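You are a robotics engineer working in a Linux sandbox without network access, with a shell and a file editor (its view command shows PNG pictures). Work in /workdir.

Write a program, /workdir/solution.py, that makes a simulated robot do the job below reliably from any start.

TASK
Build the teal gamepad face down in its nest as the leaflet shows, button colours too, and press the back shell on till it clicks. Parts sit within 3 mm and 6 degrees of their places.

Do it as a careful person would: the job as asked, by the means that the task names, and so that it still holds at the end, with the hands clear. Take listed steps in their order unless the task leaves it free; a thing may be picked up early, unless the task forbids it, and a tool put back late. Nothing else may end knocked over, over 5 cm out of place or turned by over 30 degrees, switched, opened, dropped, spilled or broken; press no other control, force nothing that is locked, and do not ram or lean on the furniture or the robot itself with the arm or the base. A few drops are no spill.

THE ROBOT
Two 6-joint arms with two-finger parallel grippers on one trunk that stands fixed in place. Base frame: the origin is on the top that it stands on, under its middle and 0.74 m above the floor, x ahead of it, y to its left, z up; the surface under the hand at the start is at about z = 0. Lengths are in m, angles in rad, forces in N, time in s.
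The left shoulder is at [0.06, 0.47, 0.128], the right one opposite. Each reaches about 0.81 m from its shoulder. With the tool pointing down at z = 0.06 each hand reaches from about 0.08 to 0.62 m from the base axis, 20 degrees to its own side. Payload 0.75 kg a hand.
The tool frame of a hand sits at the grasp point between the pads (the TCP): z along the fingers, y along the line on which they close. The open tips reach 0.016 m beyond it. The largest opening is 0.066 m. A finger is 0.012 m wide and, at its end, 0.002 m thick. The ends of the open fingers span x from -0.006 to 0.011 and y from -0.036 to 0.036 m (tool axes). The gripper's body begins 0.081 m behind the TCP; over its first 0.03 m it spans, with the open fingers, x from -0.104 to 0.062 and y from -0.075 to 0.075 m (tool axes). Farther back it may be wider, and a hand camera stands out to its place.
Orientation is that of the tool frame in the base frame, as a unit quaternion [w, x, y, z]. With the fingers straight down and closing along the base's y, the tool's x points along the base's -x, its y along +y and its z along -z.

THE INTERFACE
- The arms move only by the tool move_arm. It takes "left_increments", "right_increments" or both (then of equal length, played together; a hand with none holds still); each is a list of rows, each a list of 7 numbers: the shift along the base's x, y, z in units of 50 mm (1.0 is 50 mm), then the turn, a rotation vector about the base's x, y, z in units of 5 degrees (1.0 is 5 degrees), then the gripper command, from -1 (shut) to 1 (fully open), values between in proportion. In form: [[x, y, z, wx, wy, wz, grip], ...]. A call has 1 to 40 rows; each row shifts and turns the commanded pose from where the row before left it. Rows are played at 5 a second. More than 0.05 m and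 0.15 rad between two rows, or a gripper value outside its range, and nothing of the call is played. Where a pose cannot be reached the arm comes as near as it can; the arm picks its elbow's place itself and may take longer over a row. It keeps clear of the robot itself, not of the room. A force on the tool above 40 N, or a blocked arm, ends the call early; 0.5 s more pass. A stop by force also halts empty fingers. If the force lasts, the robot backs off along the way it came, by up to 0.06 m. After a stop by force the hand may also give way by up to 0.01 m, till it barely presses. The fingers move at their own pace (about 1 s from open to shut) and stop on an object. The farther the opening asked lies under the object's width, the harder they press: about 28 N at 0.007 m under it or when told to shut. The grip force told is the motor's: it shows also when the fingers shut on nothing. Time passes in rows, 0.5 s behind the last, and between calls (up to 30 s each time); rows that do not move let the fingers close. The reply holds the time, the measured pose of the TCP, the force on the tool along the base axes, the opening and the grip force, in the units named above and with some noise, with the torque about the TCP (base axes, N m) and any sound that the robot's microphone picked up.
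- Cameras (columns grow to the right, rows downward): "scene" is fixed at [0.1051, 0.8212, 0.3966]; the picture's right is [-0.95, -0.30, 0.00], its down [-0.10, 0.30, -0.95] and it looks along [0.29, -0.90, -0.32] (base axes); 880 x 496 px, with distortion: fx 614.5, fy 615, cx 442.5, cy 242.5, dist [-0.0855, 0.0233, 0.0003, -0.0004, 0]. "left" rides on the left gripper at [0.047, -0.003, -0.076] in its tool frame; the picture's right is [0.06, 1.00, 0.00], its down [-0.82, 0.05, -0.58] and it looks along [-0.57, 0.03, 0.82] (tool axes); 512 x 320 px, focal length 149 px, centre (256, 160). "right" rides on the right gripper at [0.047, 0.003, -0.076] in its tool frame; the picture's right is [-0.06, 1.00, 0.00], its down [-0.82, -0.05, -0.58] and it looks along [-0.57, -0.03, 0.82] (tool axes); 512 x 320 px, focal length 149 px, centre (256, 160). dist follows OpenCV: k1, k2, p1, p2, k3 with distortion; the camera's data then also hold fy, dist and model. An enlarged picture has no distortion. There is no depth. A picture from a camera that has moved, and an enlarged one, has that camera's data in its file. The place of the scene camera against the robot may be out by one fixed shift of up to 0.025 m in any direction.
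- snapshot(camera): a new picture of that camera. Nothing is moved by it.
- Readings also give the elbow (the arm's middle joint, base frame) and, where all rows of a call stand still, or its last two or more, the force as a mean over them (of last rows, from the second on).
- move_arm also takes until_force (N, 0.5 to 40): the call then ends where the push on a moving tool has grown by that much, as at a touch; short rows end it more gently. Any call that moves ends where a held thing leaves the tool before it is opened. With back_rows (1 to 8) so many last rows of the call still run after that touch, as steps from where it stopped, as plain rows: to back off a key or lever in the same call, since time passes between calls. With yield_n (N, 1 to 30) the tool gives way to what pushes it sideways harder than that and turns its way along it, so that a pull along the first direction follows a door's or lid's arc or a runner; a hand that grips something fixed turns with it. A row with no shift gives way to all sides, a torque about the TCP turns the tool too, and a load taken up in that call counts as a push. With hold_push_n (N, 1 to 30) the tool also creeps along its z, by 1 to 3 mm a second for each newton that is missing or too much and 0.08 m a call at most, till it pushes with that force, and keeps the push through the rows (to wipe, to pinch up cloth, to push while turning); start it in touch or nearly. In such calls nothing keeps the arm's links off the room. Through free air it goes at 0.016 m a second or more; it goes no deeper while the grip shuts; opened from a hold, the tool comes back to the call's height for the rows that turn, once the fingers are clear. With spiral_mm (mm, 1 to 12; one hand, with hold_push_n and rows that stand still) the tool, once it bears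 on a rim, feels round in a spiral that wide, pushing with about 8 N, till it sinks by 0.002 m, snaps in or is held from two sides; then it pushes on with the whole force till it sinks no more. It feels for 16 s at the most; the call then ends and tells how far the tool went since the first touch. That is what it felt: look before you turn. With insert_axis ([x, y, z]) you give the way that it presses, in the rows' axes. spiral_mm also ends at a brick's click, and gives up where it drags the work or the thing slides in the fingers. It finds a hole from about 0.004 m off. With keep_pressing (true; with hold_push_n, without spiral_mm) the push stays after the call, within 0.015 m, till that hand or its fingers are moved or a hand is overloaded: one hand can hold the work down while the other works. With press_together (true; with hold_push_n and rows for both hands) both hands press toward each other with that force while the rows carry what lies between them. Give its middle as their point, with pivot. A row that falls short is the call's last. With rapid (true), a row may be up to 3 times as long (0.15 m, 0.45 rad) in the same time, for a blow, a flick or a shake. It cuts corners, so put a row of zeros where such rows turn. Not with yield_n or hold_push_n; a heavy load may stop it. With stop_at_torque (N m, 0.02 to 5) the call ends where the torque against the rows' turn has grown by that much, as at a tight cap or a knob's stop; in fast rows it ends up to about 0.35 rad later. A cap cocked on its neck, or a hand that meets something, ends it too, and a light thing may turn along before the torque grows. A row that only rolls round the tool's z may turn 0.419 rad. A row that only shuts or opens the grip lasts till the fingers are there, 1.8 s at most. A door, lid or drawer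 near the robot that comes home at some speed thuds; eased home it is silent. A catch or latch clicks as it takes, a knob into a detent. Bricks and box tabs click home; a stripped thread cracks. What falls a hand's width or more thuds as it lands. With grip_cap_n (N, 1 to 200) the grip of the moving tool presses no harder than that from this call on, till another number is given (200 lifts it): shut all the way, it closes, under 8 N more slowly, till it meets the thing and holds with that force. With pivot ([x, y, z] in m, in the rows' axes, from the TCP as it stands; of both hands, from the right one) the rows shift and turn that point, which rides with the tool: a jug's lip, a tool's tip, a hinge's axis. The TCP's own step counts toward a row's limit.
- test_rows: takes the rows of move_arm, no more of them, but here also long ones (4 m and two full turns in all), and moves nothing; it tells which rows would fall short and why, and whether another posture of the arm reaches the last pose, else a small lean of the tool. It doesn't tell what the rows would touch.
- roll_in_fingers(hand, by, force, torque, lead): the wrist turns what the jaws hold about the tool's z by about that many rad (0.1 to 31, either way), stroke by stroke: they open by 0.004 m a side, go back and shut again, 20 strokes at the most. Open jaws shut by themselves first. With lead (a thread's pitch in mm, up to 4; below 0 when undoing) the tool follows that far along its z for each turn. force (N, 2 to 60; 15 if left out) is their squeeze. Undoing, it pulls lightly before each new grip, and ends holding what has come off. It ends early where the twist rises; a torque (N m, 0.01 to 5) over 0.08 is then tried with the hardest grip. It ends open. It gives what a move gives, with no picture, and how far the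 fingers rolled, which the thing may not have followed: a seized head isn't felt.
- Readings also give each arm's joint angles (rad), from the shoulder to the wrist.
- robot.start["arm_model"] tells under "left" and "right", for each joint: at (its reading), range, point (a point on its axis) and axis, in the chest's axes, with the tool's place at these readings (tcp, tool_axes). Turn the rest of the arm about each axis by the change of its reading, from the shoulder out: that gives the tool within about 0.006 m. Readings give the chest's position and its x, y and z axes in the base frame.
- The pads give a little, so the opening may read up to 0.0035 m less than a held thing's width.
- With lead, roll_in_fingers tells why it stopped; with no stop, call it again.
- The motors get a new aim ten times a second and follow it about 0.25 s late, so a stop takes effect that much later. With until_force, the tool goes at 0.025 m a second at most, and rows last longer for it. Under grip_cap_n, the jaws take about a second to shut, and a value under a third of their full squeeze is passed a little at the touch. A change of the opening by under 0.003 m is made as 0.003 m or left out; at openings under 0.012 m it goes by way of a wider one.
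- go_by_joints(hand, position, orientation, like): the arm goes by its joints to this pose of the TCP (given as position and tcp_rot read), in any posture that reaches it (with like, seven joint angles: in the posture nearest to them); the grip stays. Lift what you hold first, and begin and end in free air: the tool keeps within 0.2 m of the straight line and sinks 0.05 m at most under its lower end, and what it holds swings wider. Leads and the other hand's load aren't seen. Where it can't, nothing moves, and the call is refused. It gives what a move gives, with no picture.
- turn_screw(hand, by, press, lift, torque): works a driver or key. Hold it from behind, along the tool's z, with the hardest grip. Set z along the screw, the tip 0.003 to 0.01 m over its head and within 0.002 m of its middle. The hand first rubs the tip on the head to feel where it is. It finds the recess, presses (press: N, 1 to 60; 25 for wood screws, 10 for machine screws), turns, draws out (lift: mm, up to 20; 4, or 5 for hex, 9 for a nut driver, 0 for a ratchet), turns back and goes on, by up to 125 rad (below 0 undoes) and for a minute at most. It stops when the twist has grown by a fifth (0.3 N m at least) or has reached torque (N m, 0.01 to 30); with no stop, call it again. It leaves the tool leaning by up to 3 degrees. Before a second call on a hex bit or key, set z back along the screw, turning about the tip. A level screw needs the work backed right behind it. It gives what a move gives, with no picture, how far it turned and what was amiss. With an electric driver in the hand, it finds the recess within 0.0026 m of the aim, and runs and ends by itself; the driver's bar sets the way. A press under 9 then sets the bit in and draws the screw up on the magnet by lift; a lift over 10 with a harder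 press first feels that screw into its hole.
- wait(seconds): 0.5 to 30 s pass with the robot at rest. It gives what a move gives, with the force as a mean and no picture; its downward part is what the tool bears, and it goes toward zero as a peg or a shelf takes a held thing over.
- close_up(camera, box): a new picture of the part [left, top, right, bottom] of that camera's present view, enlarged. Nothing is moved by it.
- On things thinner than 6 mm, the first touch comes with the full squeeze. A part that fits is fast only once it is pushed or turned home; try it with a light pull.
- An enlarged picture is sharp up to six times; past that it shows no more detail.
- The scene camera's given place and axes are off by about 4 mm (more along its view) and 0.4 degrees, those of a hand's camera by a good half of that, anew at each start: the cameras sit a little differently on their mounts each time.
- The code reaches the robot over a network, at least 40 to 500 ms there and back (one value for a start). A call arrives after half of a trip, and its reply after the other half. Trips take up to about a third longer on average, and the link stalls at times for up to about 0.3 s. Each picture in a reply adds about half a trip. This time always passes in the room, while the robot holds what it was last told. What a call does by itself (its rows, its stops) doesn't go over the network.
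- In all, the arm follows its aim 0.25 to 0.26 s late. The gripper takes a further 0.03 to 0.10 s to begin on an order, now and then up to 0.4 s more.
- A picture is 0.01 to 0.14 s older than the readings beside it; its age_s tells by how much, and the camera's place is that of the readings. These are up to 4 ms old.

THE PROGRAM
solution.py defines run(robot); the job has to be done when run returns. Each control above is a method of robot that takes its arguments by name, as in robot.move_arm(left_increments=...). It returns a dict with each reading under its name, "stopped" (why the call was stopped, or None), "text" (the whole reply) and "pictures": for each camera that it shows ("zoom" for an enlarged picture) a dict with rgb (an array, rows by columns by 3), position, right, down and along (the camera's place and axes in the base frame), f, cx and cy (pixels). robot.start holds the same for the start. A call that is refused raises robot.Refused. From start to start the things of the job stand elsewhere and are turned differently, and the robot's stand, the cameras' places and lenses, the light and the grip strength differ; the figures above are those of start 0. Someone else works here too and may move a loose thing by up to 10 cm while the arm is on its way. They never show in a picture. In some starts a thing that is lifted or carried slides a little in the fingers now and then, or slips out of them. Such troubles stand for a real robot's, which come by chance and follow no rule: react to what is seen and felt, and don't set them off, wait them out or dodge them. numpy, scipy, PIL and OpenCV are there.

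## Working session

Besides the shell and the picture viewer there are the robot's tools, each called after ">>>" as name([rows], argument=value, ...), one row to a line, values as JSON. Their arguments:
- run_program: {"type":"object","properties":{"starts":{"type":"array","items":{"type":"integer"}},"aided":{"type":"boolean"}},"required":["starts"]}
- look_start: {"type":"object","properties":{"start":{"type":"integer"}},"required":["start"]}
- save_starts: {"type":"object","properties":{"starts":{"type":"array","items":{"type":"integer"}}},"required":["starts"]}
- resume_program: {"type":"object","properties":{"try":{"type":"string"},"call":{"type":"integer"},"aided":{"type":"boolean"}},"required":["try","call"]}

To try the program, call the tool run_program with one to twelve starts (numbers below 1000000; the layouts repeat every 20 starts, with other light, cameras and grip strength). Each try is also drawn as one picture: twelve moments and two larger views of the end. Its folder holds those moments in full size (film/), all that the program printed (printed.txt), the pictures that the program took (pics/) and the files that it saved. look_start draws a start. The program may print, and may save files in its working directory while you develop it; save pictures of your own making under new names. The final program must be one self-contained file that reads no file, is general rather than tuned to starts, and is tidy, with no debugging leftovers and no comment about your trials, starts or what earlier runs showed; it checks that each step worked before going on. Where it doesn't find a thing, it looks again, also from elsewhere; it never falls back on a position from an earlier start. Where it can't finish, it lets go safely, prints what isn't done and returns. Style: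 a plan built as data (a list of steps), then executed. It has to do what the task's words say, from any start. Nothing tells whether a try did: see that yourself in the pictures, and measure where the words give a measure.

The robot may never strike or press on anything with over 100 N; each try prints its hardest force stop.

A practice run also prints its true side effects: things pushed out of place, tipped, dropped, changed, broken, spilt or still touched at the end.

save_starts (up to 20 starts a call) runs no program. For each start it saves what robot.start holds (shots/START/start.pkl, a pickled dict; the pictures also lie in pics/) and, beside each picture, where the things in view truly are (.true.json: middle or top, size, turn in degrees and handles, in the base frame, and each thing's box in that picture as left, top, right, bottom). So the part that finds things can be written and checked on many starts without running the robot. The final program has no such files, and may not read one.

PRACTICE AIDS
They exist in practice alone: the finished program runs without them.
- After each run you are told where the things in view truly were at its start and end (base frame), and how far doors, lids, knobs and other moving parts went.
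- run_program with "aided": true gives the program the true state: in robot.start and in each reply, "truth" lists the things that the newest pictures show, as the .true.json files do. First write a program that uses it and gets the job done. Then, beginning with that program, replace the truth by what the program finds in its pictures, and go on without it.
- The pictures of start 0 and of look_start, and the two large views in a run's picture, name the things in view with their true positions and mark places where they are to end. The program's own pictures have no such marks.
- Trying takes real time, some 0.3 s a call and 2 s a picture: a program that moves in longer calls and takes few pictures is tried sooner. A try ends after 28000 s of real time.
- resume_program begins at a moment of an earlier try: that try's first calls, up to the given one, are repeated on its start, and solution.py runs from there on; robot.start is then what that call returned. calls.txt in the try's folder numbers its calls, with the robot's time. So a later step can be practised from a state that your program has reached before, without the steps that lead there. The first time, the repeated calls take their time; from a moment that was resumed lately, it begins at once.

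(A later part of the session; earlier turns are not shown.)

```bash
cd /workdir; cat src/p1_geometry.py src/p4_arms.py
```

```text
"""Build the teal gamepad in its nest, as its leaflet shows.

Lengths are in mm. A pose is a 4x4 matrix in the base frame. Every part has a small
model (convex pieces and edges) that is fitted to enlarged hand camera pictures. The
arms are calibrated on the front shell, grasps are planned against a height map of the
bench, and each part is measured in the fingers before it is set in and checked after.
"""
from copy import copy
from dataclasses import dataclass, replace
from functools import lru_cache
from itertools import chain, permutations, product, takewhile

import cv2
import numpy as np
from scipy.interpolate import CubicSpline
from scipy.optimize import least_squares
from scipy.spatial import ConvexHull
from scipy.spatial.transform import Rotation

X, Y, Z = np.eye(3)


class Trouble(Exception):
    """A step did not work out; the message says how."""


# ----------------------------------------------------------------------------- geometry

def pose_of(shift=(0, 0, 0), turn=(0, 0, 0)):
    """The pose with this shift and rotation vector (rad); both may be stacks."""
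    shift, turn = np.broadcast_arrays(np.asarray(shift, float), np.asarray(turn, float))
    pose = np.zeros(shift.shape[:-1] + (4, 4))
    turns = Rotation.from_rotvec(turn.reshape(-1, 3).copy()).as_matrix()
    pose[..., :3, :3] = turns.reshape(shift.shape[:-1] + (3, 3))
    pose[..., :3, 3] = shift
    pose[..., 3, 3] = 1
    return pose


def turned(axis, degrees):
    return pose_of(turn=np.radians(np.asarray(degrees, float))[..., None] * axis)


def pose_from_axes(axes, place):
    """The pose whose x, y and z axes are the given (rounded) rows."""
    u, _, v = np.linalg.svd(np.array(axes, float).T)
    pose = pose_of(place)
    pose[:3, :3] = u @ v
    return pose


inv = np.linalg.inv


def apply(pose, points):
    return np.asarray(points, float) @ pose[:3, :3].T + pose[:3, 3]


def unit(v):
    return v / np.maximum(np.linalg.norm(v, axis=-1, keepdims=True), 1e-9)


def norm(v):
    return float(np.linalg.norm(v))


def moved(pose, step):
    """The pose shifted by step[:3] and turned about its own origin by step[3:], in base axes."""
    new = pose_of(pose[:3, 3] + step[:3], step[3:])
    new[:3, :3] = new[:3, :3] @ pose[:3, :3]
    return new


def raised(pose, height, up=Z):
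    return pose_of(height * up) @ pose


def gap(pose, start):
    """The step that moves start to pose."""
    turn = Rotation.from_matrix(pose[:3, :3] @ start[:3, :3].T).as_rotvec()
    return np.r_[pose[:3, 3] - start[:3, 3], turn]


def spun_like(pose, other):
    """The pose, turned about its own z so that its x points as the other's does."""
    return pose @ turned(Z, heading_of(other[:3, 0] @ pose[:3, :3]))


def tilt_of(pose):
    return np.degrees(np.arccos(np.clip(pose[..., 2, 2], -1, 1)))


def heading_of(direction):
    return np.degrees(np.arctan2(direction[1], direction[0]))


def angle_about(axis, a, b):
    """The signed angle from a to b, seen along the axis."""
    along = (a @ axis) * (b @ axis)
    return np.arctan2(np.cross(a, b) @ axis, (a * b).sum(-1) - along)


def grid(xs, ys, z=0.0):
    return np.array([(x, y, z) for x in xs for y in ys], float)


def circle(radius, centre=(0, 0), corners=40):
    angle = np.arange(corners) * 2 * np.pi / corners
    return np.c_[np.cos(angle), np.sin(angle)] * radius + centre


def rectangle(half_x, half_y, centre=(0, 0)):
    return np.array([(1, 1), (-1, 1), (-1, -1), (1, -1)]) * [half_x, half_y] + np.array(centre, float)


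def plus_sign(reach, half, centre=(0, 0)):
    arm = np.array([(reach, -half), (reach, half), (half, half)], float)
    quarter = np.array([(0, 1), (-1, 0)])
    return np.vstack([arm @ np.linalg.matrix_power(quarter, k) for k in range(4)]) + centre


def rings_of(outline, levels):
    """Copies of a counter-clockwise outline, one for each (inset, height)."""
    along = unit(np.roll(outline, -1, 0) - outline)
    out = np.c_[along[:, 1], -along[:, 0]]
    before = np.roll(out, 1, 0)
    mitre = (out + before) / (1 + (out * before).sum(1, keepdims=True))
    return np.array([np.c_[outline - inset * mitre, np.full(len(outline), z)] for inset, z in levels])


class Solid:
    """A convex piece; `coloured` tells whether it shows its part's colour."""

    def __init__(self, points, coloured=True):
        points = np.reshape(points, (-1, 3)).astype(float)
        hull = ConvexHull(points)
        self.points = points[hull.vertices]
        self.planes = np.unique(hull.equations.round(4), axis=0)
        self.coloured = coloured

    def span(self, origin, rays):
        """Where origin + t * ray enters and leaves the piece; it enters later if it misses."""
        slope = rays @ self.planes[:, :3].T
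        slope = np.where(abs(slope) < 1e-9, 1e-9, slope)
        t = -(origin @ self.planes[:, :3].T + self.planes[:, 3]) / slope
        return np.where(slope < 0, t, -np.inf).max(-1), np.where(slope > 0, t, np.inf).min(-1)


def prism(outline, low, high, coloured=True):
    return Solid(rings_of(outline, [(0, low), (0, high)]), coloured)


def colour_key(rgb):
    """Weights of red, green and blue that answer to this colour and not to grey."""
    chroma = np.array(rgb, float) - np.mean(rgb)
    return unit(chroma)


LIGHT = np.ones(3) / 3
EDGE = np.dtype([("at", float, 3), ("along", float, 3), ("upper", float, 3), ("lower", float, 3),
                 ("key", float, 3), ("signed", bool), ("ridge", bool)])


def edges_of(outline, levels, key, ridges=(), signed=True, outlines=True, spacing=1.2):
    """Sample points on the edges of a body lofted through the levels.

    An edge counts where it is part of the body's outline, and the rings named in `ridges`
    also wherever the face above them shows. Across a signed edge the key falls outward.
    """
    rings = rings_of(outline, levels)
    forward = np.roll(rings, -1, 1) - rings
    upward = rings[1:] - rings[:-1]
    sides = unit(np.cross(forward[:-1], upward))
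    faces = np.concatenate([[-Z + 0 * rings[0]], sides, [Z + 0 * rings[0]]])
    lines = [(rings[k], forward[k], faces[k + 1], faces[k], k in ridges)
             for k in range(len(rings)) if outlines or k in ridges]
    if outlines:
        lines += [(rings[k], upward[k], np.roll(sides[k], 1, 0), sides[k], False) for k in range(len(sides))]
    samples = []
    for starts, runs, uppers, lowers, ridge in lines:
        for start, run, upper, lower in zip(starts, runs, uppers, lowers):
            count = max(1, round(norm(run) / spacing))
            samples += [(start + run * (k + 0.5) / count, unit(run), upper, lower, key, signed, ridge)
                        for k in range(count)]
    return np.array(samples, EDGE)


def marking(outline, height, key, spacing=1.2):
    """The border of a flat patch that faces up."""
    return edges_of(outline, [(0, height)], key, ridges=[0], outlines=False, spacing=spacing)


def turned_over(edges):
    """The edges after half a turn about x."""
    edges = edges.copy()
    for field in ("at", "along", "upper", "lower"):
        edges[field] *= (1, -1, -1)
    return edges


# --------------------------------------------------------------------------------- arms

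JOINTS = [0, 1, 3, 4, 5, 6]         # the arm's six among the seven that are read
TIP = pose_of((4, 0, 15))           # the hand's frame in the tool's
DOWN = turned(Y, 180)
WIDEST = 66.0
LEAST_ELBOW = 0.52                  # rad; a straighter arm is hard to steer
MOST_WAIST = 1.29                   # rad; farther round, the arm would meet the robot's body
MOST_OUTBOARD = 45.0                # mm by which the elbow may stand out beside its shoulder, where a wall may be
FRICTION = np.array([2.4, 19, 6.5, 1.5, 3, 1.5]) / 1000     # rad by which a moving joint trails its aim
DROOP = np.array([0, 20, 8, 0, -2, 0]) / 1000               # rad by which a joint left to itself sags
SAG = 10.0                          # mm by which the hand may pass under its path in a quick move
TOUCH, FIRM_TOUCH, HARDEST_PRESS = 7.5, 10.5, 33.0          # N, as read


def hand_pose(place, azimuth, lean):
    """Fingers down, turned about the vertical and leaning about their closing line (degrees)."""
    return pose_of(place) @ turned(Z, azimuth) @ DOWN @ turned(Y, lean)


class Chain:
    """Kinematics of a six-joint arm whose last three axes meet; takes stacks as well."""

    def __init__(self, model, chest):
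        self.at, self.limits = (np.array(model[key])[JOINTS] for key in ("at", "range"))
        self.points = np.array(model["point"])[JOINTS] * 1000 + chest
        self.axes = unit(np.array(model["axis"])[JOINTS])
        self.rest = pose_from_axes(model["tool_axes"], np.array(model["tcp"]) * 1000 + chest) @ TIP
        self.shoulder = self.points[1]

    def turn(self, joint, by):
        return pose_of(turn=np.asarray(by)[..., None] * self.axes[joint])[..., :3, :3]

    def forward(self, angles):
        pose = self.rest
        for k in reversed(range(6)):
            spin = pose_of(self.points[k], (angles[..., k] - self.at[k])[..., None] * self.axes[k])
            pose = spin @ pose_of(-self.points[k]) @ pose
        return pose

    def inverse(self, pose):
        """Joint angles with the elbow up; a pose out of reach gets a straight elbow."""
        axes, motion = self.axes, pose @ inv(self.rest)
        elbow, wrist = self.points[[2, 4]]
        upper, fore = elbow - self.shoulder, wrist - elbow
        target = motion[..., :3, :3] @ wrist + motion[..., :3, 3] - self.shoulder

        def hinge(joint, first, second, cosine):
            now = angle_about(axes[joint], first, second)
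            return np.sign(now) * np.arccos(np.clip(cosine, -1, 1)) - now

        waist = angle_about(axes[0], upper + fore, target)
        cosine = ((target ** 2).sum(-1) - upper @ upper - fore @ fore) / (2 * norm(upper) * norm(fore))
        bend = hinge(2, upper, fore, cosine)
        in_plane = (self.turn(0, -waist) @ target[..., None])[..., 0]
        lift = angle_about(axes[1], upper + self.turn(2, bend) @ fore, in_plane)
        rest = self.turn(2, -bend) @ self.turn(1, -lift) @ self.turn(0, -waist) @ motion[..., :3, :3]
        pitch = hinge(4, axes[3], axes[5], rest @ axes[5] @ axes[3])
        roll = angle_about(axes[3], self.turn(4, pitch) @ axes[5], rest @ axes[5])
        spin = angle_about(axes[5], axes[4], self.turn(4, -pitch) @ self.turn(3, -roll) @ rest @ axes[4])
        angles = np.stack([waist, lift, bend, roll, pitch, spin], -1) + self.at
        return (angles + np.pi) % (2 * np.pi) - np.pi

    def outboard(self, angles):
        """How far the elbow stands out beside the shoulder."""
        upper = self.turn(1, angles[..., 1] - self.at[1]) @ (self.points[2] - self.shoulder)
        return (self.turn(0, angles[..., 0] - self.at[0])[..., 1, :] * upper).sum(-1) * np.sign(self.shoulder[1])

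    def allows(self, angles):
        inside = ((angles > self.limits[:, 0] + 0.1) & (angles < self.limits[:, 1] - 0.1)).all(-1)
        inside &= (angles[..., 0] < MOST_WAIST) & (angles[..., 2] > LEAST_ELBOW) & (angles[..., 4] > 0.35)
        return inside & (self.outboard(angles) < MOST_OUTBOARD)


def camera_pose(picture):
    return pose_from_axes([picture[key] for key in ("right", "down", "along")], np.array(picture["position"]) * 1000)


class Arm:
    """One arm with its gripper and camera. Poses are true poses of the hand's frame."""

    def __init__(self, robot, side):
        self.robot, self.side = robot, side
        start = robot.start
        self.chain = Chain(start["arm_model"][side], np.array(start["chest position"]) * 1000)
        self.sign = np.sign(self.chain.shoulder[1])
        self.offsets = np.zeros(6)                  # true joint angles less the read ones
        self.way = np.zeros(6)                      # the sense in which each joint moved last
        self.grip = WIDEST
        self.load = None                            # the transfer that is under way
        self.clicked = False                        # whether a click has been heard
        self.read(start)
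        self.aim = self.angles - DROOP
        self.picture = start["pictures"][side]
        self.told_mounts = [inv(self.chain.forward(self.angles)) @ camera_pose(self.picture)]
        self.mount = self.told_mounts[0]
        self.balance = np.ones(3)

    def read(self, reply):
        self.reply = reply
        tool = self.chain.forward(np.array(reply[f"{self.side}_joint angles"])[JOINTS]) @ inv(TIP)
        tool[:3, 3] = np.array(reply[f"{self.side}_position"]) * 1000
        self.angles = self.solve(tool @ TIP)
        self.opening = reply[f"{self.side}_gripper_width"] * 1000
        self.push = reply[f"{self.side}_wrist_force"][2]
        self.clicked |= any(sound in str(reply.get("heard")) for sound in ("snap", "click"))

    def solve(self, poses):
        """Joint angles for the poses, with the rounding in the arm's model taken out."""
        first = self.chain.inverse(poses)
        return 2 * first - self.chain.inverse(self.chain.forward(first))

    @property
    def pose(self):
        return self.chain.forward(self.angles + self.offsets)

    def reaches(self, poses):
        return self.chain.allows(self.chain.inverse(poses) - self.offsets)

    def within_reach(self, poses):
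        """The poses, each shifted as far as the elbow and the waist need."""
        poses = np.array(poses)
        for _ in range(60):
            angles = self.chain.inverse(poses) - self.offsets
            far, behind = angles[..., 2:3] < LEAST_ELBOW - 0.04, angles[..., :1] > MOST_WAIST + 0.02
            cramped = self.chain.outboard(angles)[..., None] > MOST_OUTBOARD + 5
            if not (far | behind | cramped).any():
                break
            inward = unit((self.chain.shoulder - poses[..., :3, 3]) * (X + Y))
            poses[..., :3, 3] += 3 * (far * inward + (behind | cramped) * X)
        return poses

    def play(self, aims, rests=1):
        """Send the motors' aims through these joint angles, and stay at the last for some rows."""
        tools = self.chain.forward(np.array([self.aim, *aims])) @ inv(TIP)
        grip = float(np.clip(2 * self.grip / WIDEST - 1, -1, 1))
        rows = []
        for before, after in zip(tools, tools[1:]):
            step = gap(after, before)
            count = int(max(norm(step[:3]) / 48, norm(step[3:]) / 0.145)) + 1
            rows += [(np.r_[step[:3] / 50, np.degrees(step[3:]) / 5] / count).tolist() + [grip]] * count
        rows += [[0.0] * 6 + [grip]] * rests
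        for first in range(0, len(rows), 40):
            self.read(self.robot.move_arm(**{f"{self.side}_increments": rows[first:first + 40]}))
            if self.reply["stopped"]:
                self.aim, self.way = self.angles - DROOP, np.zeros(6)
                raise Trouble(f"the {self.side} arm was {self.reply['stopped'].split(';')[0]}")
        self.aim = aims[-1] if len(aims) else self.aim

    def follow(self, path):
        """Move through the poses, leading each joint by its friction."""
        aims, aim, last = [], self.aim, self.angles
        for angles in self.solve(np.array(path)) - self.offsets:
            step = np.where(abs(angles - last) > 0.0004, angles - last, 0)
            way = np.where(step != 0, np.sign(step), self.way)
            slack = FRICTION * (way - self.way)
            if not aims and abs(slack).max() > 0.015:
                aims += [aim + slack / 2, aim + slack]
            aim, last, self.way = aim + step + slack, last + step, way
            aims.append(aim)
        self.play(aims)

    def line(self, start, goal, pace):
        """Poses on a straight way, about `pace` apart; the wrist turns within its limits."""
        ends = self.chain.inverse(np.array([start, goal]))
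        turn = max(abs(ends[1] - ends[0])[3:].max(), norm(gap(goal, start)[3:]))
        count = int(max(norm(goal[:3, 3] - start[:3, 3]), 280 * turn) / pace) + 1
        share = np.linspace(0, 1, count + 1)[1:, None]
        poses = self.chain.forward(ends[0] + share * (ends[1] - ends[0]))
        poses[:, :3, 3] = start[:3, 3] + share * (goal[:3, 3] - start[:3, 3])
        return self.within_reach(poses)

    def slide_to(self, goal, pace=8):
        self.follow(self.line(self.pose, goal, pace))

    def upward(self, hand):
        """The way up: straight with a load, else along the faces of the fingers, which then brush nothing."""
        return Z if self.load else unit(Z - hand[:3, 1] * hand[2, 1])

    def descend(self, goal, entry=0.0):
        """Sink onto a pose, or until something bears the hand; gives the height that is left.

        Down to `entry` above the pose the steps get ever shorter, and each makes up for the last
        one's error; below, the hand goes straight down and lets itself be guided. The joints keep
        their sense of motion throughout, so their friction does little harm.
        """
        lead, lag, level, up = self.aim - self.angles, 0, entry + 1.5 * (entry > 0), self.upward(goal)
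        height = gap(self.pose, goal)[:3] @ up
        for _ in range(30):
            error = gap(self.pose, raised(goal, height, up))
            aside = max(norm(error[:3]), np.degrees(norm(error[3:])) / 2)
            if height < 0.7 or lag > (4 if self.push > TOUCH else 14) or self.push > FIRM_TOUCH:
                break
            free = height - level
            if free > 0.7:
                wanted = level + (0 if free < 2.6 else min(free - 1.5, (0.75 if aside > 2.5 else 0.45) * free))
                self.slide_to(raised(moved(goal, 0.35 * error * (aside < 1)), wanted, up), 5)
            elif aside > 0.9 and height > entry and self.push < TOUCH:
                wanted = height - 0.8
                self.slide_to(raised(goal, wanted, up), 5)
            else:
                wanted = height - np.clip(height + 0.3, 1.5, 3)
                self.slide_to(raised(self.pose, wanted - height, up), 5)
            before, height = height, gap(self.pose, goal)[:3] @ up
            if before - height > 0.5 * (before - wanted) and self.push < TOUCH:
                lead, lag = self.aim - self.angles, 0
            else:
                lag += height - wanted
        if lag > 2 or self.push > TOUCH:
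            self.play([self.angles + lead])
        return height

    def press(self):
        """From a touch, press straight down ever harder until it clicks, and ease off again."""
        start, lead = self.pose, self.aim - self.angles
        for _ in range(25):
            home = self.clicked
            if self.push > HARDEST_PRESS or gap(start, self.pose)[2] > 10:
                break
            self.slide_to(raised(self.pose, -4 if self.push < 25 else -2.5), 5)
            if home:
                break
        self.play(np.linspace(self.aim, self.angles + lead, 7)[1:])

    def rise(self, height):
        top, up = self.pose[2, 3] + height, self.upward(self.pose)
        for _ in range(4):
            self.slide_to(raised(self.pose, top - self.pose[2, 3], up / up[2]), 6)
            if top - self.pose[2, 3] < 0.35 * height:
                break

        """Open or shut the fingers and wait until they stand still."""
        self.grip = opening
        for _ in range(4):
            before = self.opening
            self.play([], rests=2)
            if abs(self.opening - before) < 0.5 or abs(self.opening - opening) < 0.7:
                break

    def holds(self, width):
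        return -4.5 < self.opening - width < 2.5

    def preview(self, hand, picture=None):
        """The view from a pose of the hand; without a picture it tells only what would show where."""
        fingers = [(fingers_model(round(self.opening)).solids, hand)]
        return View(picture or self.picture, hand @ self.mount, self.balance, fingers)

    def look(self, points):
        """A new view, enlarged around the points."""
        whole = self.preview(self.pose)
        pixels = np.clip(whole.project(points), 0, whole.size)
        low, high = pixels.min(0), pixels.max(0)
        half = np.clip(((high - low) / whole.size).max(), 1 / 6, 1) * whole.size / 2
        middle = np.clip((low + high) / 2, half, whole.size - half)
        box = np.r_[middle - half, middle + half].tolist()
        picture = self.robot.close_up(camera=self.side, box=box)["pictures"]["zoom"]
        self.told_mounts.append(inv(self.chain.forward(self.angles)) @ camera_pose(picture))
        told = np.median(self.told_mounts, 0)
        self.angles = self.solve(camera_pose(picture) @ inv(pose_from_axes(told[:3, :3].T, told[:3, 3])))
        return self.preview(self.pose, picture)
```

```bash
cd /workdir; cat src/p5_planning.py; cat dev/ed.py
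```

```text
# ----------------------------------------------------------------------------- planning

@lru_cache(None)
def hand_points(opening):
    """Points on the fingers, and on the underside of the rest of the hand."""
    backs = (0, 1, 2, 3.5, 5, 7, 9, 12, 15, 19, 24, 30, 37, 45)
    rings = np.concatenate([finger_points(opening, side, backs) for side in (1, -1)])
    fingers = [rings + share * (np.roll(rings, 1, 1) - rings) for share in np.arange(6) / 6]
    across = np.linspace(-1, 1, 11) * (opening / 2 + 28)
    body = [grid(np.linspace(-23, 24, 5), across, -50), grid(np.linspace(-29, 30, 6), across, -62),
            grid(np.linspace(-30, 30, 6), np.linspace(-78, 78, 14), -94),
            grid(np.linspace(-122, -35, 8), np.linspace(-45, 45, 8), -110),
            grid(np.linspace(30, 60, 4), np.linspace(-16, 16, 4), -86),
            np.c_[circle(55, corners=12), np.full(12, -200)]]
    return np.reshape(fingers, (-1, 3)), np.vstack(body)


class Terrain:
    """The height of everything on the bench, on a 1 mm grid, also widened by each margin."""
    CORNER, SHAPE, WIDEST_MARGIN = np.array([-80, -620]), (880, 1240), 12

    def __init__(self, things, layer=0):
        heights = np.full(self.SHAPE, layer, np.float32)
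        for solids, pose in things:
            back = inv(pose)
            for solid in solids:
                cells = self.cells(apply(pose, solid.points))
                rows, columns = np.mgrid[tuple(map(slice, cells.min(0), cells.max(0) + 1))]
                above = np.stack([rows + self.CORNER[0], columns + self.CORNER[1], 0 * rows + 1000], -1)
                enter, leave = solid.span(apply(back, above), -back[:3, 2])
                heights[rows, columns] = np.maximum(heights[rows, columns], np.where(enter < leave, 1000 - enter, 0))
        self.maps = [heights]
        for margin in range(self.WIDEST_MARGIN):
            shape = cv2.MORPH_CROSS if margin % 2 else cv2.MORPH_RECT
            self.maps.append(cv2.dilate(self.maps[-1], cv2.getStructuringElement(shape, (3, 3))))

    def cells(self, points):
        return np.clip(np.round(points[..., :2] - self.CORNER), 0, np.array(self.SHAPE) - 1).astype(int)

    def height(self, points, margin=0):
        cells = self.cells(points)
        return self.maps[margin][cells[..., 0], cells[..., 1]]

    def room(self, poses, points, headroom):
        """For each pose, the margin by which its points clear everything; -1 if they don't."""
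        placed = points @ poses[..., :3, :3].swapaxes(-1, -2) + poses[..., None, :3, 3]
        cells = self.cells(placed)
        flat = cells[..., 0] * self.SHAPE[1] + cells[..., 1]
        return sum((placed[..., 2] > heights.take(flat) + min(margin, headroom) * 0.5).all(-1)
                   for margin, heights in enumerate(self.maps)) - 1

    def clearance(self, hands, opening):
        fingers, body = hand_points(round(opening))
        return np.minimum(self.room(hands, fingers, 1), 2 * self.room(hands, body, 12) - 12)


def free_room(arm, hands, terrain):
    """For each pose, the margin by which the hand and its load stay clear."""
    opening = max(arm.grip, arm.opening)
    points = [hand_points(round(opening))[0], hand_points(round(arm.opening))[0]]
    if arm.load:
        points.append(apply(arm.load.held, arm.load.part.model.surface))
    return np.minimum(terrain.clearance(hands, opening), terrain.room(hands, np.vstack(points), 12))


def choose_route(arm, goal, terrain):
    """Poses between which straight ways take the hand up, across and down to the goal.

    Where the trunk is in the way, the crossing is made farther ahead.
    """
    start, options = arm.pose, []
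    for ahead, height in product((0, 70), (0, 55, 65, 80, 100, 130, 165, 200)):
        first, last = (raised(end, max(0, height - end[2, 3])) for end in (start, goal))
        tops = arm.within_reach(pose_of(np.outer((0, ahead, ahead, 0), X)) @ [first, first, last, last])
        crossing = np.concatenate([arm.line(*ends, 6) for ends in zip(tops, tops[1:])])
        rooms = free_room(arm, raised(crossing, -SAG), terrain)
        options.append((rooms, tops))
        if rooms.min() >= 10:
            break
    rooms, tops = max(options, key=lambda option: option[0].min() + option[0].mean() / 20)
    if rooms.min() < min(2, rooms[0], rooms[-1]):
        raise Trouble(f"no free way for the {arm.side} hand")
    stops = [start]
    for stop in (*tops, goal):
        if norm(gap(stop, stops[-1]) * [1, 1, 1, 99, 99, 99]) > 1:
            stops.append(stop)
    return stops


def choose_viewpoint(arm, point, distance, slant, bearing, terrain):
    """A pose from which the camera sees the point from this far, and its cost.

    The line of sight should be `slant` degrees off the vertical and, if given, run along `bearing`.
    """
    azimuth, lean, aside = (a.ravel() for a in np.meshgrid(np.arange(-180, 180, 15), np.arange(-50, 31, 5), (6, 13, 20)))
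    hands = hand_pose((0, 0, 0), azimuth, lean)
    sights = -(hands @ turned(Y, -aside))[:, :3, 2]
    hands[:, :3, 3] = point + distance * sights - hands[:, :3, :3] @ arm.mount[:3, 3]
    angles = arm.chain.inverse(hands) - arm.offsets
    if bearing is None:
        astray = abs(aside - lean - slant)
    else:
        astray = np.degrees(np.arccos(np.clip(sights @ (turned(Z, bearing) @ turned(Y, -slant))[:3, 2], -1, 1)))
    cost = astray / 12 + abs(aside - 13) / 20 + abs(lean) / 60
    cost += (abs(angles - arm.angles) * [1, 1, 0.5, 0.4, 0.4, 0.4]).sum(1)
    line = point + sights[:, None] * np.arange(16, 90, 4)[:, None]
    cost += 3 * (line[..., 2] < terrain.height(line, 4)).any(1)
    usable = np.flatnonzero(arm.chain.allows(angles) & (hands[:, 2, 3] > 52))
    usable = usable[terrain.clearance(hands[usable], WIDEST) >= 10]
    if not len(usable):
        return None, np.inf
    best = usable[cost[usable].argmin()]
    return hands[best], cost[best]


def fit_arms(arms, sightings, shell):
    """Find each arm's joint offsets from views of the front shell; gives the shell's pose.

    A sighting is an arm, its read joint angles and the shell's pose as its camera saw it.
    """
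    floor = pose_of(FLOOR * Z)
    spreads = np.r_[0.25, 0.25, 0.5, np.radians([0.25, 0.25, 0.1])]
    expected = np.r_[300, 300, 0.2, np.tile([0.02] * 6 + [0.004] * 3, len(arms))]

    def unpack(values):
        own = values[3:].reshape(-1, 9)
        return (moved(shell, np.r_[values[:2], 0, 0, 0, values[2]]),
                {arm: (mine[:6], pose_of(turn=mine[6:]) @ arm.mount) for arm, mine in zip(arms, own)})

    def misses(values):
        place, settings = unpack(values)
        seen = [arm.chain.forward(angles + settings[arm][0]) @ settings[arm][1] @ pose for arm, angles, pose in sightings]
        return np.concatenate([gap(pose @ floor, place @ floor) / spreads for pose in seen] + [values / expected])

    place, settings = unpack(least_squares(misses, 0 * expected, x_scale=expected, loss="soft_l1", f_scale=3).x)
    for arm in arms:
        arm.offsets, arm.mount = settings[arm]
    return place


@dataclass
class Grip:
    """A way to take a part: across `width`, with the fingertips `depth` past `place` in the part's frame.

    Without a depth, the leading corner of the fingertips comes level with `place`.
    """
    width: float
    place: tuple
    leans: tuple                # against the part's own axis: from, at best, to
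    azimuths: tuple = None      # None for a round part
    depth: float = None
    handicap: float = 0.0
    roll: float = 0.0           # 90 takes the part by its top and its underside


@dataclass(eq=False)
class Part:
    name: str
    model: Model
    grips: list
    rests: list                 # (handicap, turns) in which it may be found lying
    ways: int                   # in how many ways round it fits its seat
    entry: float                # how far above its seat it first meets the shell
    release: float = 0.0        # how far above its seat it is let go
    seat: np.ndarray = None     # in the front shell's frame
    stand: np.ndarray = None    # where it can be set down, if it doesn't stand on a flat top
    on_edge: np.ndarray = None  # how it is stood half way, when it has to be turned over
    lifted: Model = None        # its looks in the hand, if they differ
    captive: bool = False       # drawn out of its seat again, it would take the shell along
    covering: bool = False      # in its seat it hides earlier parts
    pose: np.ndarray = None     # None while it isn't known, or in a hand
    score: float = 0.0          # how well it was seen there
    last_place: np.ndarray = None
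    seated: bool = False
    doubted: bool = False       # something has fallen since it was seen in its seat
    fallen: bool = False        # it may lie anyhow and on anything
    stopovers: int = 0          # how often it has been set down to be taken anew

    def lose(self, place):
        self.pose, self.score, self.last_place = None, 0.0, place

    def nearby_seat(self, shell, pose):
        """The part's seat, if in this pose the part is some way in it."""
        seat = shell @ self.seat if self.captive else spun_like(shell @ self.seat, pose)
        offset = gap(pose, seat)
        inside = norm(offset[:2]) < 9 and offset[2] < self.entry + 3 + 7 * self.captive and norm(offset[3:]) < 0.45
        return seat if inside else None

    def seats(self, shell):
        return shell @ self.seat @ turned(Z, np.arange(self.ways) * 360 / self.ways)


def lying(tilt, headings=(0,), spins=(0,)):
    return np.array([turned(Z, heading) @ turned(Y, tilt) @ turned(Z, spin) for heading in headings for spin in spins])


@lru_cache(None)
def every_turn(ways, symmetric):
    """All turns, about 18 degrees apart, of a thing that fits so many ways round, or is alike after any half turn."""
    spins = range(0, (180 if symmetric else 360) // ways, 18)
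    return np.concatenate([lying(tilt, np.arange(0, 360, 18 / max(0.05, np.sin(np.radians(tilt)))), spins)
                           for tilt in range(0, 91 if symmetric else 181, 18)])


def gamepad_parts():
    """The loose parts by name, in the order of the plan; the buttons get their seats from the leaflet."""
    def every(step, end=360):
        return range(0, end, step)

    def across(widths, place, leans):
        return [Grip(width, place, leans, azimuths) for width, azimuths in zip(widths, ((90, 270), (0, 180)))]

    button_grips = [Grip(14, (0, 0, 11), (-120, -5, 120), depth=2.5), Grip(14, (0, 0, 10), (-20, 0, 20), handicap=4),
                    Grip(11, (0, 0, 4), (120, 180, 240), depth=2)]
    button_rests = [(0, lying(0)), (0.03, lying(79, every(15))), (0.05, lying(180))]
    parts = [Part(f"{colour} button", button_model(colour), button_grips, button_rests, 24, STEM_LENGTH, 5)
             for colour in BUTTON_COLOURS]
    cross_grips = [Grip(30, (0, 0, 11), (-45, -15, -15), depth=2.5), Grip(30, (0, 0, 10), (-20, -15, -10), handicap=4)]
    parts.append(Part("cross", cross_model(False), cross_grips, [(0, lying(0))], 4, STEM_LENGTH, 3.5,
                      pose_of((*CROSS_HOLE, FLOOR - STEM_LENGTH)), lifted=cross_model(True)))
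    pad, pad_grips = pad_model(), [Grip(35, (0, 0, 0.3), (-35, 5, 35)), Grip(35, (0, 0, 2.7), (125, 180, 235))]
    parts += [Part(f"{side} pad", pad, pad_grips, [(0, lying(0))], 24, 4.5, 0.5, pose_of((*centre, FLOOR + 4)))
              for side, centre in (("left", CLUSTER), ("right", CROSS_HOLE))]
    motor, motor_grips = motor_model(), [Grip(22, (0, 0, 12), (-120, 5, 120), depth=2.5)]
    motor_rests = [(0, lying(0, every(15)))] + [(0.03, lying(90, [heading], every(45))) for heading in every(30)]
    parts += [Part(f"{side} motor", motor, motor_grips, motor_rests, 1, 6, 0.5, pose_of((*cup, FLOOR)))
              for side, cup in zip(("left", "right"), CUPS)]
    board_grips = across((34.8, 54.8), (-4.5, 0, 2.3), (-60, 0, 60))
    board_grips.append(Grip(57, (-11, 0, -23), (100, 180, 260), (0, 180), depth=3))
    board_rests = [(abs(tilt) / 4000, lying(tilt, every(8))) for tilt in (0, 43, 55, -66, -80)]
    parts.append(Part("main board", main_board_model(), board_grips, board_rests, 1, 7.5, 0, pose_of((-6, 0, PCB_SEAT)),
                      stand=pose_of((80, -185, STAND_TOP)), on_edge=turned(Y, -85), captive=True, covering=True))
    battery_grips = across((30, 50), (0, 0, 4.6), (-180, 0, 175))
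    battery_grips.append(Grip(9, (0, 0, 4.5), (-180, 0, 175), (0, 180), depth=0, roll=90))
    parts.append(Part("battery", battery_model(), battery_grips, [(0, lying(0, every(6, 180)))], 1, 4, 0,
                      pose_of((-10.5, 0, PCB_SEAT + PCB_THICK))))
    parts.append(Part("back shell", back_shell_model(), across((58.3,), (-5, 0, 1.5), (-40, 0, 40)),
                      [(0, lying(0, every(6)))], 1, TAB_TOP - LID_SEAT, 0, pose_of(LID_SEAT * Z), covering=True))
    return {part.name: part for part in parts}


def level(pose):
    """The pose on the bench's top that has the same place and heading."""
    return pose_of(pose[:3, 3] * (X + Y)) @ turned(Z, heading_of(pose[:3, 0]))


def resting(model, poses, places):
    """The poses, shifted so that the model's middle is over each place and its lowest point level with it."""
    poses = np.array(np.broadcast_arrays(poses, pose_of(places))[0])
    turns = poses[..., :3, :3]
    poses[..., :3, 3] = places - (turns @ model.middle) * (X + Y)
    poses[..., 2, 3] -= (turns[..., 2, :] @ model.points.T).min(-1)
    return poses


@dataclass
class Hold:
    """A planned grasp of a part by an arm."""
    arm: Arm
    grasp: np.ndarray           # the hand in the part's frame
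    width: float
    opening: float              # of the fingers, while they come down around the part
    cost: float = 0.0


@dataclass
class Transfer:
    """One carry of a part, to its seat or to a stopover on the bench."""
    part: Part
    hold: Hold = None
    target: np.ndarray = None   # where the part is let go
    cost: float = np.inf
    final: bool = False
    held: np.ndarray = None     # the part in the hand's frame, as last measured


def clears_bench(hands):
    """Whether the gripper's body stays off a flat top; it bulges more on the side away from its camera."""
    return (hands[..., 2, 2] < -0.54) & (hands[..., 2, 0] < 0.65)


def strain(arm, hands):
    """How awkward poses of the hand are for the arm; infinite where it cannot work."""
    angles = arm.chain.inverse(hands) - arm.offsets
    lean = 180 - tilt_of(hands)
    cost = (lean / 32) ** 2 + 20 * hands[..., 2, 1] ** 2 + 5 * np.maximum(0, 0.95 - angles[..., 2]) + abs(angles[..., 5]) / 4
    return np.where(arm.chain.allows(angles) & arm.reaches(raised(hands, 30)), cost, np.inf)


def tightness(clearance):
    return np.where(clearance < 0, np.inf, 5 / (1 + np.maximum(clearance, 0)) ** 1.3)


def grasps_of(grip, pose, step=1):
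    """The hand's poses in the frame of a part that lies in this pose, and their costs."""
    least, best, most = grip.leans
    azimuths = grip.azimuths or heading_of(pose[2, :3]) * (tilt_of(pose) > 20) + np.arange(0, 360, 15 * step)
    azimuth, lean = (a.ravel() for a in np.meshgrid(azimuths, np.arange(least, most + 1, 5 * step)))
    grasps = pose_of(grip.place) @ turned(X, grip.roll) @ hand_pose((0, 0, 0), azimuth, lean)
    if grip.depth is None:
        corner = 4.6 * grasps[:, :3, 0] * np.sign(grasps[:, 2:3, 0] * grasps[:, 2:3, 2])
        slanting = np.clip(4 * abs(grasps[:, 2:3, 0]) - 1.7, 0, 1)      # then that corner alone holds the part
        grasps[:, :3, 3] -= corner * (Z + slanting * (X + Y))
    else:
        grasps = grasps @ pose_of(grip.depth * Z)
    return grasps, grip.handicap + np.minimum(((lean - best) / 28) ** 2, 4)


def holds_on(part, arm, terrain):
    """The ways in which this arm can take the part where it lies."""
    holds = []
    for grip in part.grips:
        grasps, costs = grasps_of(grip, part.pose)
        costs = np.where(clears_bench(part.pose @ grasps), costs + strain(arm, part.pose @ grasps), np.inf)
        grasps, costs = grasps[costs < 20], costs[costs < 20]
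        if len(grasps):
            openings = np.minimum(grip.width + np.array([12, 8, 5]), WIDEST)
            extra = np.array([tightness(terrain.clearance(part.pose @ grasps, opening)) + 0.5 * k
                              for k, opening in enumerate(openings)])
            holds += [Hold(arm, grasp, grip.width, openings[k], cost)
                      for cost, grasp, k in zip(costs + extra.min(0), grasps, extra.argmin(0)) if cost < np.inf]
    return holds


def best_transfer(part, holds, targets_for, terrain):
    """The cheapest pair of a hold and a target; `targets_for` gives a grasp's targets and their costs."""
    best = Transfer(part)
    for hold in sorted(holds, key=lambda hold: hold.cost):
        targets, costs = targets_for(hold.grasp)
        if hold.cost + np.min(costs, initial=np.inf) >= best.cost:
            continue
        hands = targets @ hold.grasp
        costs = hold.cost + costs + strain(hold.arm, hands)
        order = [k for k in np.argsort(costs)[:30] if costs[k] < best.cost]
        if order:
            costs = costs[order] + tightness(terrain.clearance(hands[order], min(hold.width + 5, WIDEST)))
            if costs.min() < best.cost:
                best = Transfer(part, hold, targets[order[costs.argmin()]], costs.min())
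    return best


def seating_cost(part, grasp):
    """A part is set in less surely by a hand that leans far, or whose camera can't see how a small part leans."""
    blind = np.clip(grasp[..., 2, 0] * 12, 0, 3) * (part.model.radius < 20)
    return np.where(clears_bench(grasp), (np.maximum(0, 180 - tilt_of(grasp) - 20) / 8) ** 2 + blind, np.inf)


def onward_costs(part, arms, starts, seats, terrain):
    """What it would cost to take the part from each start to its seat, or else to stand it up elsewhere."""
    costs = np.full(len(starts), np.inf)
    for arm, grip in product(arms, part.grips if len(starts) else []):
        grasps, own = grasps_of(grip, starts[0], 1 if grip.azimuths else 2)
        goal = part.on_edge if part.on_edge is not None and tilt_of(starts[0]) > 110 else np.eye(4)
        usable = clears_bench(goal @ grasps) & clears_bench(starts[0] @ grasps)
        grasps, own = grasps[usable], own[usable]
        if len(grasps):
            hands = seats[::max(1, len(seats) // 12), None] @ grasps
            at_seat = np.minimum(strain(arm, hands) + seating_cost(part, grasps), 12)
            at_seat[at_seat < 12] += tightness(terrain.clearance(hands[at_seat < 12], min(grip.width + 5, WIDEST)))
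            own = own + np.minimum(at_seat.min(0), 12)
            good = np.argsort(own)[:48]
            totals = strain(arm, starts[:, None] @ grasps[good]) + own[good]
            best = good[totals.argmin(1)]
            costs = np.minimum(costs, totals.min(1) + tightness(terrain.clearance(starts @ grasps[best], min(grip.width + 8, WIDEST))))
    return costs


def righted(model, grasp):
    """The most upright poses, over a top at z = 0, in which a hand can let go of a part; and their costs.

    From there the part tips the rest of the way by itself. It may be held a little high, so that the hand can lean far.
    """
    leans, rolls = (a.ravel() for a in np.meshgrid(np.arange(-70, 51, 5), (0, -25, 25)))
    poses = resting(model, turned(X, rolls) @ hand_pose((0, 0, 0), 0, leans) @ inv(grasp), np.zeros(3))
    hands = poses @ grasp
    lifts = np.maximum(0, 9 - hands[:, 2, 3] - (hands[:, 2, :3] @ hand_points(WIDEST)[1].T).min(1))
    costs = np.maximum(tilt_of(poses) / 8, tilt_of(poses) - 63) + lifts / 4 + abs(rolls) / 10 + 50 * (lifts > 22)
    return [(poses[k], lifts[k], costs[k]) for k in np.argsort(costs)[:3]]


def stopovers(part, arms, bench, terrain):
    """For best_transfer: the ways to set a part down where either arm can take it anew."""
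    places = grid(range(150, 460, 15), range(-300, 301, 15))
    far = np.max([np.linalg.norm(places - arm.chain.shoulder, axis=1) for arm in arms], axis=0)
    places = places[np.argsort(far + 3 * np.maximum(0, 200 - places[:, 0]))]

    def fitting(pose, step, among):
        """For each place and heading: the part resting there in this attitude, and whether it has a flat top to itself."""
        poses = resting(part.model, turned(Z, np.arange(0, 360, step)) @ pose, np.zeros(3))
        outlines = (part.model.footing @ poses[:, :3, :3].swapaxes(1, 2) + poses[:, None, :3, 3]) + among[:, None, None]
        grounds = terrain.height(outlines).min(-1)
        free = (terrain.height(outlines, 12).max(-1) < grounds + 0.5) & (grounds < BOARD_TOP + 1)
        return pose_of(among[:, None] + grounds[..., None] * Z) @ poses, free

    def spread(pose, step, among=places):
        poses, free = fitting(pose, step, among)
        chosen = np.flatnonzero(free.any(1))[:42:3]
        return poses[chosen][free[chosen]]

    roomy = places[fitting(bench.shell, 15, places)[1].any(1)][:42]
    groups = [(spread(bench.shell, 15) if part.stand is None else bench.shell @ part.stand @ turned(Z, [0, 180]), 0)]
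    tilt = 0 if part.pose is None else tilt_of(part.pose)
    if tilt > 30:
        groups.append((spread(part.pose, 30), 12))
    if tilt > 110 and part.on_edge is not None:
        groups.append((spread(part.on_edge, 15), 0))
    seats = raised(part.seats(bench.shell), part.release)
    targets = np.concatenate([group for group, _ in groups])
    costs = np.concatenate([onward_costs(part, arms, group, seats, terrain) + extra for group, extra in groups])

    def targets_for(grasp):
        """Besides those, any part can be let go as nearly upright as the hand can hold it."""
        options = [(targets, np.where(clears_bench(targets @ grasp), costs, np.inf))]
        for pose, lift, cost in righted(part.model, grasp):
            anywhere = raised(spread(pose, 30, roomy), lift)
            options.append((anywhere, np.full(len(anywhere), 41 + cost)))
        return map(np.concatenate, zip(*options))

    return targets_for


def plan_transfer(part, holds, arms, bench):
    """The part's next carry: straight to its seat, unless a stopover is much cheaper."""
    terrain, reluctance = bench.terrain(without=part), 2.5 + 4 * part.stopovers
    seats = raised(part.seats(bench.shell), part.release)
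    caught = part.captive and part.nearby_seat(bench.shell, part.pose) is not None
    must_wait = part.covering and not caught and any(other.doubted for other in bench.parts.values())
    best = best_transfer(part, [] if must_wait else holds, lambda grasp: (seats, seating_cost(part, grasp)), terrain)
    best.final = True
    if best.cost > reluctance + 2 + 30 * caught:
        relay = best_transfer(part, holds, stopovers(part, arms, bench, terrain), terrain)
        best = relay if relay.cost + reluctance < best.cost else best
    if best.hold is None:
        raise Trouble(f"neither hand can take the {part.name} on from where it is")
    return best


def plan_set_down(load, arms, bench):
    """Where to let go of a part as it is held now, from as little height as can be."""
    terrain = bench.terrain()
    hold = replace(load.hold, grasp=inv(load.held))
    targets, costs = stopovers(load.part, arms, bench, terrain)(hold.grasp)
    for drop in (0, 3, 8, 20):
        relay = best_transfer(load.part, [hold], lambda grasp: (raised(targets, drop), costs), terrain)
        if relay.hold is not None:
            return relay.target
    pose = hold.arm.pose @ load.held        # with no free place in reach, it is lowered where it is
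    points = apply(pose, load.part.model.surface)
    return raised(pose, (terrain.height(points) - points[:, 2]).max())

def sub(path,old,new,count=1):
    path='/workdir/src/'+path+('' if path.endswith('.py') else '.py'); s=open(path).read(); assert old in s,(path,old); open(path,'w').write(s.replace(old,new,count))
def cut(path,start,end,new):
    path='/workdir/src/'+path+('' if path.endswith('.py') else '.py'); s=open(path).read(); i=s.index(start); j=s.index(end,i+1) if end else len(s); open(path,'w').write(s[:i]+new+s[j:])
```

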